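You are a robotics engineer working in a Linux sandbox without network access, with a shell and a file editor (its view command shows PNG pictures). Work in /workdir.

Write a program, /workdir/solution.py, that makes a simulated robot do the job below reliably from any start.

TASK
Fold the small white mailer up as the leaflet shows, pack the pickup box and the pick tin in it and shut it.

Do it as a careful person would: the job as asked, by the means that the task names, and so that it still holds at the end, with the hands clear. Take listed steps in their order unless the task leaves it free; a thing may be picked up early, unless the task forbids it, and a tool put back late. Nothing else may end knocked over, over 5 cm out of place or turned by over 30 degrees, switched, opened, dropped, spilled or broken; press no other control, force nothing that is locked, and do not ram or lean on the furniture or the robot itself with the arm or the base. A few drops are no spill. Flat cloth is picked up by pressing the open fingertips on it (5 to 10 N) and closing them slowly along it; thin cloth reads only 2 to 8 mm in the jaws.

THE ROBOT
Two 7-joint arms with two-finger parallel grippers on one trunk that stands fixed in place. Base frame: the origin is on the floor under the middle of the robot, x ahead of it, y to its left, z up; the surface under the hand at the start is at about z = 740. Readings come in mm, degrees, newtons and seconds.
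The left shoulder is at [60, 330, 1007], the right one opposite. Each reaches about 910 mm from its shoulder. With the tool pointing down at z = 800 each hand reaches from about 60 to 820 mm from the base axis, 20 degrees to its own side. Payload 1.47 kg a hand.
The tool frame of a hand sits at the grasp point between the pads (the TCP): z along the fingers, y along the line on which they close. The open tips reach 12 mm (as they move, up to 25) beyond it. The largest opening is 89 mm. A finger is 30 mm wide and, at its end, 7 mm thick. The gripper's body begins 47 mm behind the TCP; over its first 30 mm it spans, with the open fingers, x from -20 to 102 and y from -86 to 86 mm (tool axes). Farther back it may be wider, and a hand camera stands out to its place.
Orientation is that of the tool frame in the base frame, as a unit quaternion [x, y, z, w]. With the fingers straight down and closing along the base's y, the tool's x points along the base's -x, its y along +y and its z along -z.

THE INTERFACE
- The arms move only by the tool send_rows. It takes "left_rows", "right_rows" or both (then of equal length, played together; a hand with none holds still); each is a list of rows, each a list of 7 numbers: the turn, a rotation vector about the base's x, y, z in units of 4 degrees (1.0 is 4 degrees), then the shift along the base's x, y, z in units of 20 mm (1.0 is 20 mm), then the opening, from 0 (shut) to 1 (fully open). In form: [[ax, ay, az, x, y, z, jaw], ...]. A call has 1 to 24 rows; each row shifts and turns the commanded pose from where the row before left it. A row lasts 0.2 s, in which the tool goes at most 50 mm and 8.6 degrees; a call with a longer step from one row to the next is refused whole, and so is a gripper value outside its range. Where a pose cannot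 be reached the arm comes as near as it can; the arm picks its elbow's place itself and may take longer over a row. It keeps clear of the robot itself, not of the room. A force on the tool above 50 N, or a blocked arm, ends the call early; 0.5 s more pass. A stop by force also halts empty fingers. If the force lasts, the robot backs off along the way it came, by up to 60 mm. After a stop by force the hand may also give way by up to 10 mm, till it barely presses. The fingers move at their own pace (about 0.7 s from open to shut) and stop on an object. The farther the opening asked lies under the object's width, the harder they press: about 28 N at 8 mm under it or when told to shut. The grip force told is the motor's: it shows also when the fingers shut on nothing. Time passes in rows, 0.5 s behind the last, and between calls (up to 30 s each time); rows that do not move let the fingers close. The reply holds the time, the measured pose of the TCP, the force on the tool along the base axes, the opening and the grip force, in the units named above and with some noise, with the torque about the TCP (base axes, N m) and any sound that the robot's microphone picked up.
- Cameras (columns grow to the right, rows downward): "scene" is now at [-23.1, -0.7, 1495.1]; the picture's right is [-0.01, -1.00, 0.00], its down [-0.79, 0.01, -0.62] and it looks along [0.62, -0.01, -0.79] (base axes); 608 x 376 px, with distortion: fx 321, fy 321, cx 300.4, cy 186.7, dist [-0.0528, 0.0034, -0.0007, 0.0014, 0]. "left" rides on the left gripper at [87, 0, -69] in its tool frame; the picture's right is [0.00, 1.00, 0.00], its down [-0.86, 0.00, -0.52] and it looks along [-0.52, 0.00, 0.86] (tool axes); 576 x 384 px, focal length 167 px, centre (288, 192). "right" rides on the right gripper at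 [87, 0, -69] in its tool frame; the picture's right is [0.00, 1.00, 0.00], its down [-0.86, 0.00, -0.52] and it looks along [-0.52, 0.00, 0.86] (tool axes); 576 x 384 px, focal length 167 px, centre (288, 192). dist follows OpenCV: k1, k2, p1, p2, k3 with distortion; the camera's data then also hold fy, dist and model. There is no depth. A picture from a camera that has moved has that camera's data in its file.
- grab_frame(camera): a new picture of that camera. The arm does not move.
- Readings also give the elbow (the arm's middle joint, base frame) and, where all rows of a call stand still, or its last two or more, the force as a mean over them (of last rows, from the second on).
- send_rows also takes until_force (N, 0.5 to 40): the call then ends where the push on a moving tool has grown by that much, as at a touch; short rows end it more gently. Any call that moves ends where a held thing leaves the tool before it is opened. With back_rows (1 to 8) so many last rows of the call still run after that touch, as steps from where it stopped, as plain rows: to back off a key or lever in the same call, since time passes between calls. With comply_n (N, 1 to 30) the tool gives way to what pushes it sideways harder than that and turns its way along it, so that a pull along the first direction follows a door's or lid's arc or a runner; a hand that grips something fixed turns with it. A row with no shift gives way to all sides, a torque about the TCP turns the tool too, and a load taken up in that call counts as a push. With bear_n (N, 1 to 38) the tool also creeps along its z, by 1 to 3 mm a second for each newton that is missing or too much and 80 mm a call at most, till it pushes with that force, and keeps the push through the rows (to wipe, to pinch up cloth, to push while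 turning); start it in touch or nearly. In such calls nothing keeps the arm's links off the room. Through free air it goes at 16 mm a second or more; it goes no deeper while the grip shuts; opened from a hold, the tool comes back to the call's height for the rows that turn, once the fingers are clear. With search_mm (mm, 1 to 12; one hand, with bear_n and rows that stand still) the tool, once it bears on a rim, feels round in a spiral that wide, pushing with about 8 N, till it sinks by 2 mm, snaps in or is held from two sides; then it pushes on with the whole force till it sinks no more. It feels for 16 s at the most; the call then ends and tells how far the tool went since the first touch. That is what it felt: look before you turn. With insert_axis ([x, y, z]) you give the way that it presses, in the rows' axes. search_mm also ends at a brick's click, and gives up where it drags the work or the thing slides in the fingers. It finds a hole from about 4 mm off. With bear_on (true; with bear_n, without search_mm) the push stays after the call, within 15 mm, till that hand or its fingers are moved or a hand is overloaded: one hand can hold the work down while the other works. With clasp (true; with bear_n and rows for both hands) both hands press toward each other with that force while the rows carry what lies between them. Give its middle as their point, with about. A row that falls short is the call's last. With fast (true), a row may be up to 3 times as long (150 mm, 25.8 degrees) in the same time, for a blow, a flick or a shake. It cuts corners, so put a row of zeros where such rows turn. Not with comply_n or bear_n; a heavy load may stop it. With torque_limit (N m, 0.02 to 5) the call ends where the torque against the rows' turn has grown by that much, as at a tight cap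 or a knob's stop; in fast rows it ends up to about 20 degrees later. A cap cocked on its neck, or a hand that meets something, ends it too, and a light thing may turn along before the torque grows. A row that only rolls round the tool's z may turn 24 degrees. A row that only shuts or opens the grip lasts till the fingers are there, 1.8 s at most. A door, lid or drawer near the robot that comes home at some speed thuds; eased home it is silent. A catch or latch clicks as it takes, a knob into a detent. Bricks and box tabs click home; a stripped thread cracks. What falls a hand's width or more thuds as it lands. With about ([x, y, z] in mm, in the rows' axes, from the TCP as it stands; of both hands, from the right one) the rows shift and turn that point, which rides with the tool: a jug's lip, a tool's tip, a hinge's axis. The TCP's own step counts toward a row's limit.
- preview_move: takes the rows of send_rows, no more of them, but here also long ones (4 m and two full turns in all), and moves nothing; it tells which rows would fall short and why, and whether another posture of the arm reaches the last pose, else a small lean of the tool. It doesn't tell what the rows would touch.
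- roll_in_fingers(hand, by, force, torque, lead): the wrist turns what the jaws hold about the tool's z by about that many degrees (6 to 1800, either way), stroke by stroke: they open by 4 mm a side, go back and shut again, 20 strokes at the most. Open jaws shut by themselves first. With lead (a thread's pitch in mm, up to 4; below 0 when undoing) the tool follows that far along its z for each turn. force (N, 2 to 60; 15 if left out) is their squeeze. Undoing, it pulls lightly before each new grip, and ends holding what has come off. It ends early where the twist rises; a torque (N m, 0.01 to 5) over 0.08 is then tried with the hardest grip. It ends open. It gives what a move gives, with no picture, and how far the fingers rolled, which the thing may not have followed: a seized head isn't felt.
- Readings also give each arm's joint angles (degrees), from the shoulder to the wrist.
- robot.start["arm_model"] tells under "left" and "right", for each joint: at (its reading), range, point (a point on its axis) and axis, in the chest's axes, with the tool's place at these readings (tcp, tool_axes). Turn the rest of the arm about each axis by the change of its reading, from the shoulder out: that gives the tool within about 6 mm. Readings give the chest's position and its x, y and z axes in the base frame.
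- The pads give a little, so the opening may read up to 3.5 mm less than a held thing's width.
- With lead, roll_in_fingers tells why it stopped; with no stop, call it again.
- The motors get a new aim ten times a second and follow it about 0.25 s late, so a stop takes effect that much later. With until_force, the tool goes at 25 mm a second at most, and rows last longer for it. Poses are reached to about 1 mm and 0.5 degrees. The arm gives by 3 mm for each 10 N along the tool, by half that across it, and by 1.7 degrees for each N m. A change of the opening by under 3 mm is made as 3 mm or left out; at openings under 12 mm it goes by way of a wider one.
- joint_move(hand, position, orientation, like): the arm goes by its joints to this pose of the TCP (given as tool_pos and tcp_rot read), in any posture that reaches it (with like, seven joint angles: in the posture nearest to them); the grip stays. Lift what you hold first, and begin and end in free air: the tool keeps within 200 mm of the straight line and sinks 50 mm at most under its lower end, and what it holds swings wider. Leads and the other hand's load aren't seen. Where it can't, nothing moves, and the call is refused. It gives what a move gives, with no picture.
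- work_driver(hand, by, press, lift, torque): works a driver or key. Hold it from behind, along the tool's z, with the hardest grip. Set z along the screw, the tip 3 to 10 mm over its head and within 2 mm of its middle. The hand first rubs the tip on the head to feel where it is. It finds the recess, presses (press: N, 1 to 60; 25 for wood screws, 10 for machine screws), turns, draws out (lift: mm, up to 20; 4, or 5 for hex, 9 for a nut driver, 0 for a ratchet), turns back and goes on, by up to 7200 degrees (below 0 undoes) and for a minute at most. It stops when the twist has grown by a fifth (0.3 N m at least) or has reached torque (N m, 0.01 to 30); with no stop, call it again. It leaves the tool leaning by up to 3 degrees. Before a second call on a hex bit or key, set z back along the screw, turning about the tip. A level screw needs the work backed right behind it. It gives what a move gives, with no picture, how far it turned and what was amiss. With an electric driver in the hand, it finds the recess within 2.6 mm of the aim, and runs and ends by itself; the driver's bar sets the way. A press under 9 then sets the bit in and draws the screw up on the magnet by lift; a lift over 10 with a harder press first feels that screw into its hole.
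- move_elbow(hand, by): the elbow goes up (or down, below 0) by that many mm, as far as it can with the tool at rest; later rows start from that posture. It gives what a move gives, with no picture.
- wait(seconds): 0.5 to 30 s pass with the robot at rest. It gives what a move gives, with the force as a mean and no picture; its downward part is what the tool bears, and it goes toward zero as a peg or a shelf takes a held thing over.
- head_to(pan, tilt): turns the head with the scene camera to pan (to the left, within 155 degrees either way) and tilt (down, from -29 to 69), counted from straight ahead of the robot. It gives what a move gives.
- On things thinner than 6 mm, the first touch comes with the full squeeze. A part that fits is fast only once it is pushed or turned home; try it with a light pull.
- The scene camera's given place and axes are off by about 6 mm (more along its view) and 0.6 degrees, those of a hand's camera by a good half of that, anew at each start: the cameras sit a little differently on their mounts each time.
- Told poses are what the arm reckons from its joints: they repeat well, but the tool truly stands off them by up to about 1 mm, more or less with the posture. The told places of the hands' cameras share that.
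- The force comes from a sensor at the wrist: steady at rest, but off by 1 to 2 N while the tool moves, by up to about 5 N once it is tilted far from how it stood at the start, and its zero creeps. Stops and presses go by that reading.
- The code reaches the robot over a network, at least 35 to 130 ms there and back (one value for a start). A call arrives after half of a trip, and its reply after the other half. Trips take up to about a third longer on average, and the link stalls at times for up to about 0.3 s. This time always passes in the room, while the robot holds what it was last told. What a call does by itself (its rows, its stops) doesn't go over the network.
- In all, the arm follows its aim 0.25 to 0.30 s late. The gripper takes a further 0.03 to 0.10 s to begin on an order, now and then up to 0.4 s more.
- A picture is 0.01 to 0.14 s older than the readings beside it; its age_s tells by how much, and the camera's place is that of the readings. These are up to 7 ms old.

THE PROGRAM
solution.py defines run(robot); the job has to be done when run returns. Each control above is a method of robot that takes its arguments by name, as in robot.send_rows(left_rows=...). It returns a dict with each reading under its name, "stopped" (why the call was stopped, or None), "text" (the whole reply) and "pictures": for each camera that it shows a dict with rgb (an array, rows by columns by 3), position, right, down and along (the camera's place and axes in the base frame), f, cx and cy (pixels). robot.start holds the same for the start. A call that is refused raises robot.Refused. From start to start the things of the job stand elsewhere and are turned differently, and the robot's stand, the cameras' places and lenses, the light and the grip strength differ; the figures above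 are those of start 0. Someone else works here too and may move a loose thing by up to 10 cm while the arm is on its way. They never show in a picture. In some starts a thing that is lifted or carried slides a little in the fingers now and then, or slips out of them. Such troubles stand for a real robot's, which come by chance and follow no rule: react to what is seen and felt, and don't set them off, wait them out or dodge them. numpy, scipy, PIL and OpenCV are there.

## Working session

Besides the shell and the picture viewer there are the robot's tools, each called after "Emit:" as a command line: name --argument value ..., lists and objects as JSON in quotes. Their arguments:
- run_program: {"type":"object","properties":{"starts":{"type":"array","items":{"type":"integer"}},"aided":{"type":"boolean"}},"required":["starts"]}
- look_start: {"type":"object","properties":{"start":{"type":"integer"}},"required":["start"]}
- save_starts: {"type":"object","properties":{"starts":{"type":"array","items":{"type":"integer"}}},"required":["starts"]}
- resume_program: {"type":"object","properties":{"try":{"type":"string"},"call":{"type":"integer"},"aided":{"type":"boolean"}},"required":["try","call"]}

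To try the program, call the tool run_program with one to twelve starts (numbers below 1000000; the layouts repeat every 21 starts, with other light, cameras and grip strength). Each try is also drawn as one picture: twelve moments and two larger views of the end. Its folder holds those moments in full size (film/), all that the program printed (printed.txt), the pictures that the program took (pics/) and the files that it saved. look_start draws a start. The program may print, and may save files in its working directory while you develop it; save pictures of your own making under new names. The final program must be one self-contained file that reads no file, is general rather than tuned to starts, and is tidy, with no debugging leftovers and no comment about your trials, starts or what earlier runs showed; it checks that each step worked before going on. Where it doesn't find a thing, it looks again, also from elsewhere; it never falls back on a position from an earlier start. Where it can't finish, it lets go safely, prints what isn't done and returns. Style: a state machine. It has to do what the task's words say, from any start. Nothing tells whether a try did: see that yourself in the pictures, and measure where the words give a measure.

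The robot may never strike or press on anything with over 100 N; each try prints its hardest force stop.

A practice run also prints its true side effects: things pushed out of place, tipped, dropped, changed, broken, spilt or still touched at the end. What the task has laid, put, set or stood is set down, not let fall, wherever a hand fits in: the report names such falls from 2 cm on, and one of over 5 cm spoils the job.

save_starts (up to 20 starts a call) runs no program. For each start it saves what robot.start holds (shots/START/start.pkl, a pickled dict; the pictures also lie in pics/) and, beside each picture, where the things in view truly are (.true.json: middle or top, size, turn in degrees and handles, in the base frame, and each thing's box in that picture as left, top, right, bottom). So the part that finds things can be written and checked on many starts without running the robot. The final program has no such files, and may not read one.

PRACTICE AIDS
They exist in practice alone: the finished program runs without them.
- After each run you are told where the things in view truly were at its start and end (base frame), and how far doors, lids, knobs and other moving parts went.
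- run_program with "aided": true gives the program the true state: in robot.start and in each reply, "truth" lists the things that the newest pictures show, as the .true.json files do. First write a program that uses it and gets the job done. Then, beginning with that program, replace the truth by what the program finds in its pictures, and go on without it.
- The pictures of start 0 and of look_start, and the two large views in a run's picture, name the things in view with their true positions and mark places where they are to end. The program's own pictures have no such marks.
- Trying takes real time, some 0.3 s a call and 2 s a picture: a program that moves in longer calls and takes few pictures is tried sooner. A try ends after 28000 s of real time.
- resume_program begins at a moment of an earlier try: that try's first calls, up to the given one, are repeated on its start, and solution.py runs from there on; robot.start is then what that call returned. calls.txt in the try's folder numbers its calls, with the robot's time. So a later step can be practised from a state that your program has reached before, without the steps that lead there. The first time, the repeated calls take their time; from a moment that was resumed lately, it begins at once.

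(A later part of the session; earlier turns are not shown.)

Emit:
resume_program --try "044_start16" --call 145 --aided true

```text
start 16: the program ran to its end; ended at 330 s after 11 calls; force stops 0; side effects: none; picture: runs/045_start16/film.png
truly, at the start (base frame, mm): small white mailer middle [471.0, -55.0, 741.0], turned -97.0 degrees; pickup box middle [539.0, 278.0, 749.0], turned -98.0 degrees; small white mailer inside top [475.0, -56.0, 743.0], turned -97.0 degrees; pick tin middle [532.0, -305.0, 748.0], turned 9.0 degrees; small white mailer left inner wall middle [494.0, 127.0, 741.0], turned to 0.0 degrees (shut 90.0, open 0.0); small white mailer left wall top middle [490.0, 95.0, 741.0], turned to 0.0 degrees (shut 90.0, open 0.0); small white mailer left front ear middle [403.0, 63.0, 741.0], turned to -0.0 degrees (shut 90.0, open 0.0); small white mailer left outer wall middle [486.0, 62.0, 741.0], turned to -0.0 degrees (shut 90.0, open 0.0); small white mailer right inner wall middle [449.0, -237.0, 741.0], turned to 0.0 degrees (shut 90.0, open 0.0); small white mailer right wall top middle [453.0, -205.0, 741.0], turned to 0.0 degrees (shut 90.0, open 0.0); small white mailer right outer wall middle [457.0, -172.0, 741.0], turned to -0.0 degrees (shut 90.0, open 0.0); small white mailer right front ear middle [376.0, -153.0, 741.0], turned to -0.0 degrees (shut 90.0, open 0.0); small white mailer left back ear middle [566.0, 43.0, 741.0], turned to 0.0 degrees (shut 90.0, open 0.0); small white mailer right back ear middle [539.0, -173.0, 741.0], turned to 0.0 degrees (shut 90.0, open 0.0); small white mailer front wall middle [389.0, -45.0, 741.0], turned to 0.0 degrees (shut 90.0, open 0.0); small white mailer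 left lid wing middle [648.0, 22.0, 741.0], turned to 0.0 degrees (shut 90.0, open 0.0)
truly, at the end (base frame, mm): small white mailer inside top [481.0, -7.0, 743.0], turned -90.0 degrees; small white mailer right wall top middle [476.0, -92.0, 801.0], turned to 81.0 degrees (shut 90.0, open 0.0); small white mailer right outer wall middle [476.0, -95.0, 771.0], turned to 89.6 degrees (shut 90.0, open 0.0); small white mailer right inner wall middle [476.0, -88.0, 773.0], turned to 98.2 degrees (shut 90.0, open 0.0); small white mailer left wall top middle [477.0, 78.0, 800.0], turned to 92.2 degrees (shut 90.0, open 0.0); small white mailer back wall middle [530.0, -7.0, 771.0], turned to 91.2 degrees (shut 90.0, open 0.0); small white mailer left lid wing middle [478.0, 70.0, 777.0], turned to 89.0 degrees (shut 90.0, open 0.0); small white mailer left outer wall middle [477.0, 82.0, 771.0], turned to 89.5 degrees (shut 90.0, open 0.0); small white mailer left inner wall middle [477.0, 74.0, 771.0], turned to 87.1 degrees (shut 90.0, open 0.0); small white mailer lid middle [477.0, -7.0, 798.0], turned to 91.3 degrees (shut 90.0, open 0.0); small white mailer tuck flap middle [425.0, -7.0, 770.0], turned to 88.2 degrees (shut 90.0, open 0.0); small white mailer front wall middle [422.0, -7.0, 771.0], turned to 89.2 degrees (shut 90.0, open 0.0); fittings tray middle [475.0, -100.0, 578.0], turned -90.0 degrees; valve tray middle [475.0, 195.0, 579.0], turned -90.0 degrees; mailer leaflet middle [749.0, 396.0, 873.0], turned -93.0 degrees
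truly, parts that move: small white mailer left inner wall turns from 90 (shut) to 0 (open) degrees: 0 at the start, 0 to 87.1 on the way, 87.1 at the end; small white mailer left wall top turns from 90 (shut) to 0 (open) degrees: 0 at the start, 0 to 92.2 on the way, 92.2 at the end; small white mailer left front ear turns from 90 (shut) to 0 (open) degrees: -0 at the start, -0 to -0 on the way, -0 at the end; small white mailer left outer wall turns from 90 (shut) to 0 (open) degrees: -0 at the start, -0 to 89.5 on the way, 89.5 at the end; small white mailer right inner wall turns from 90 (shut) to 0 (open) degrees: 0 at the start, 0 to 98.2 on the way, 98.2 at the end; small white mailer right wall top turns from 90 (shut) to 0 (open) degrees: 0 at the start, 0 to 81 on the way, 81 at the end; small white mailer right outer wall turns from 90 (shut) to 0 (open) degrees: -0 at the start, -0 to 89.6 on the way, 89.6 at the end; small white mailer right front ear turns from 90 (shut) to 0 (open) degrees: -0 at the start, -0 to -0 on the way, -0 at the end
   T  M=476,-7,741/0/0 bw=90.7 fw=89.4 l=-2.8 liw=87.1 llw=85.2 low=89.5 lwt=92.2 riw=98.2 rlw=103.5 row=89.6 rwt=81.0 tuck=104.5
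   >> stopped in row 4 (left hand): the held thing left the tool; the commanded pose is now the measured one
21 |l -30.2,-0.1,77.4 F-2.6,1.6,1.7 |r 71.8,3.5,34.3 F1.7,-0.3,-0.1 tuck=112.0 l=67.2 llw=88.4 rlw=103.3 M=479,-7,741/0/0
10 |l -38.9,-0.3,71.8 F0.3,0.9,2.2 |r 71.5,3.7,34.0 F0.9,-0.6,-0.5 tuck=99.4 l=78.2 llw=88.7 rlw=103.3 M=477,-7,741/0/0
0 |l -41.1,-0.6,66.1 F-0.1,0.2,3.0 |r 71.4,3.7,34.1 F0.5,-0.5,-0.1 tuck=90.4 l=89.2 llw=88.9 rlw=103.2 M=477,-7,741/0/0
down |l -39.4,-0.7,62.4 F1.6,0.4,5.5 |r 71.4,3.7,34.1 F0.6,-0.3,-0.2 tuck=88.2 l=91.4 llw=89.0 rlw=103.2 M=477,-7,741/0/0
off |l -21.8,-0.1,114.8 F0.2,-0.4,0.1 |r 71.5,3.7,34.1 F0.8,-0.4,-0.3 tuck=88.2 l=91.3 llw=89.0 rlw=103.2 M=477,-7,741/0/0
   T  M=477,-7,741/0/0 bw=91.2 fw=89.2 l=91.3 liw=87.1 llw=89.0 low=89.5 lwt=92.2 riw=98.2 rlw=103.2 row=89.6 rwt=81.0 tuck=88.2
   T  M=477,-7,741/0/0 bw=91.2 fw=89.2 l=91.3 liw=87.1 llw=89.0 low=89.5 lwt=92.2 riw=98.2 rlw=103.2 row=89.6 rwt=81.0 tuck=88.2
```

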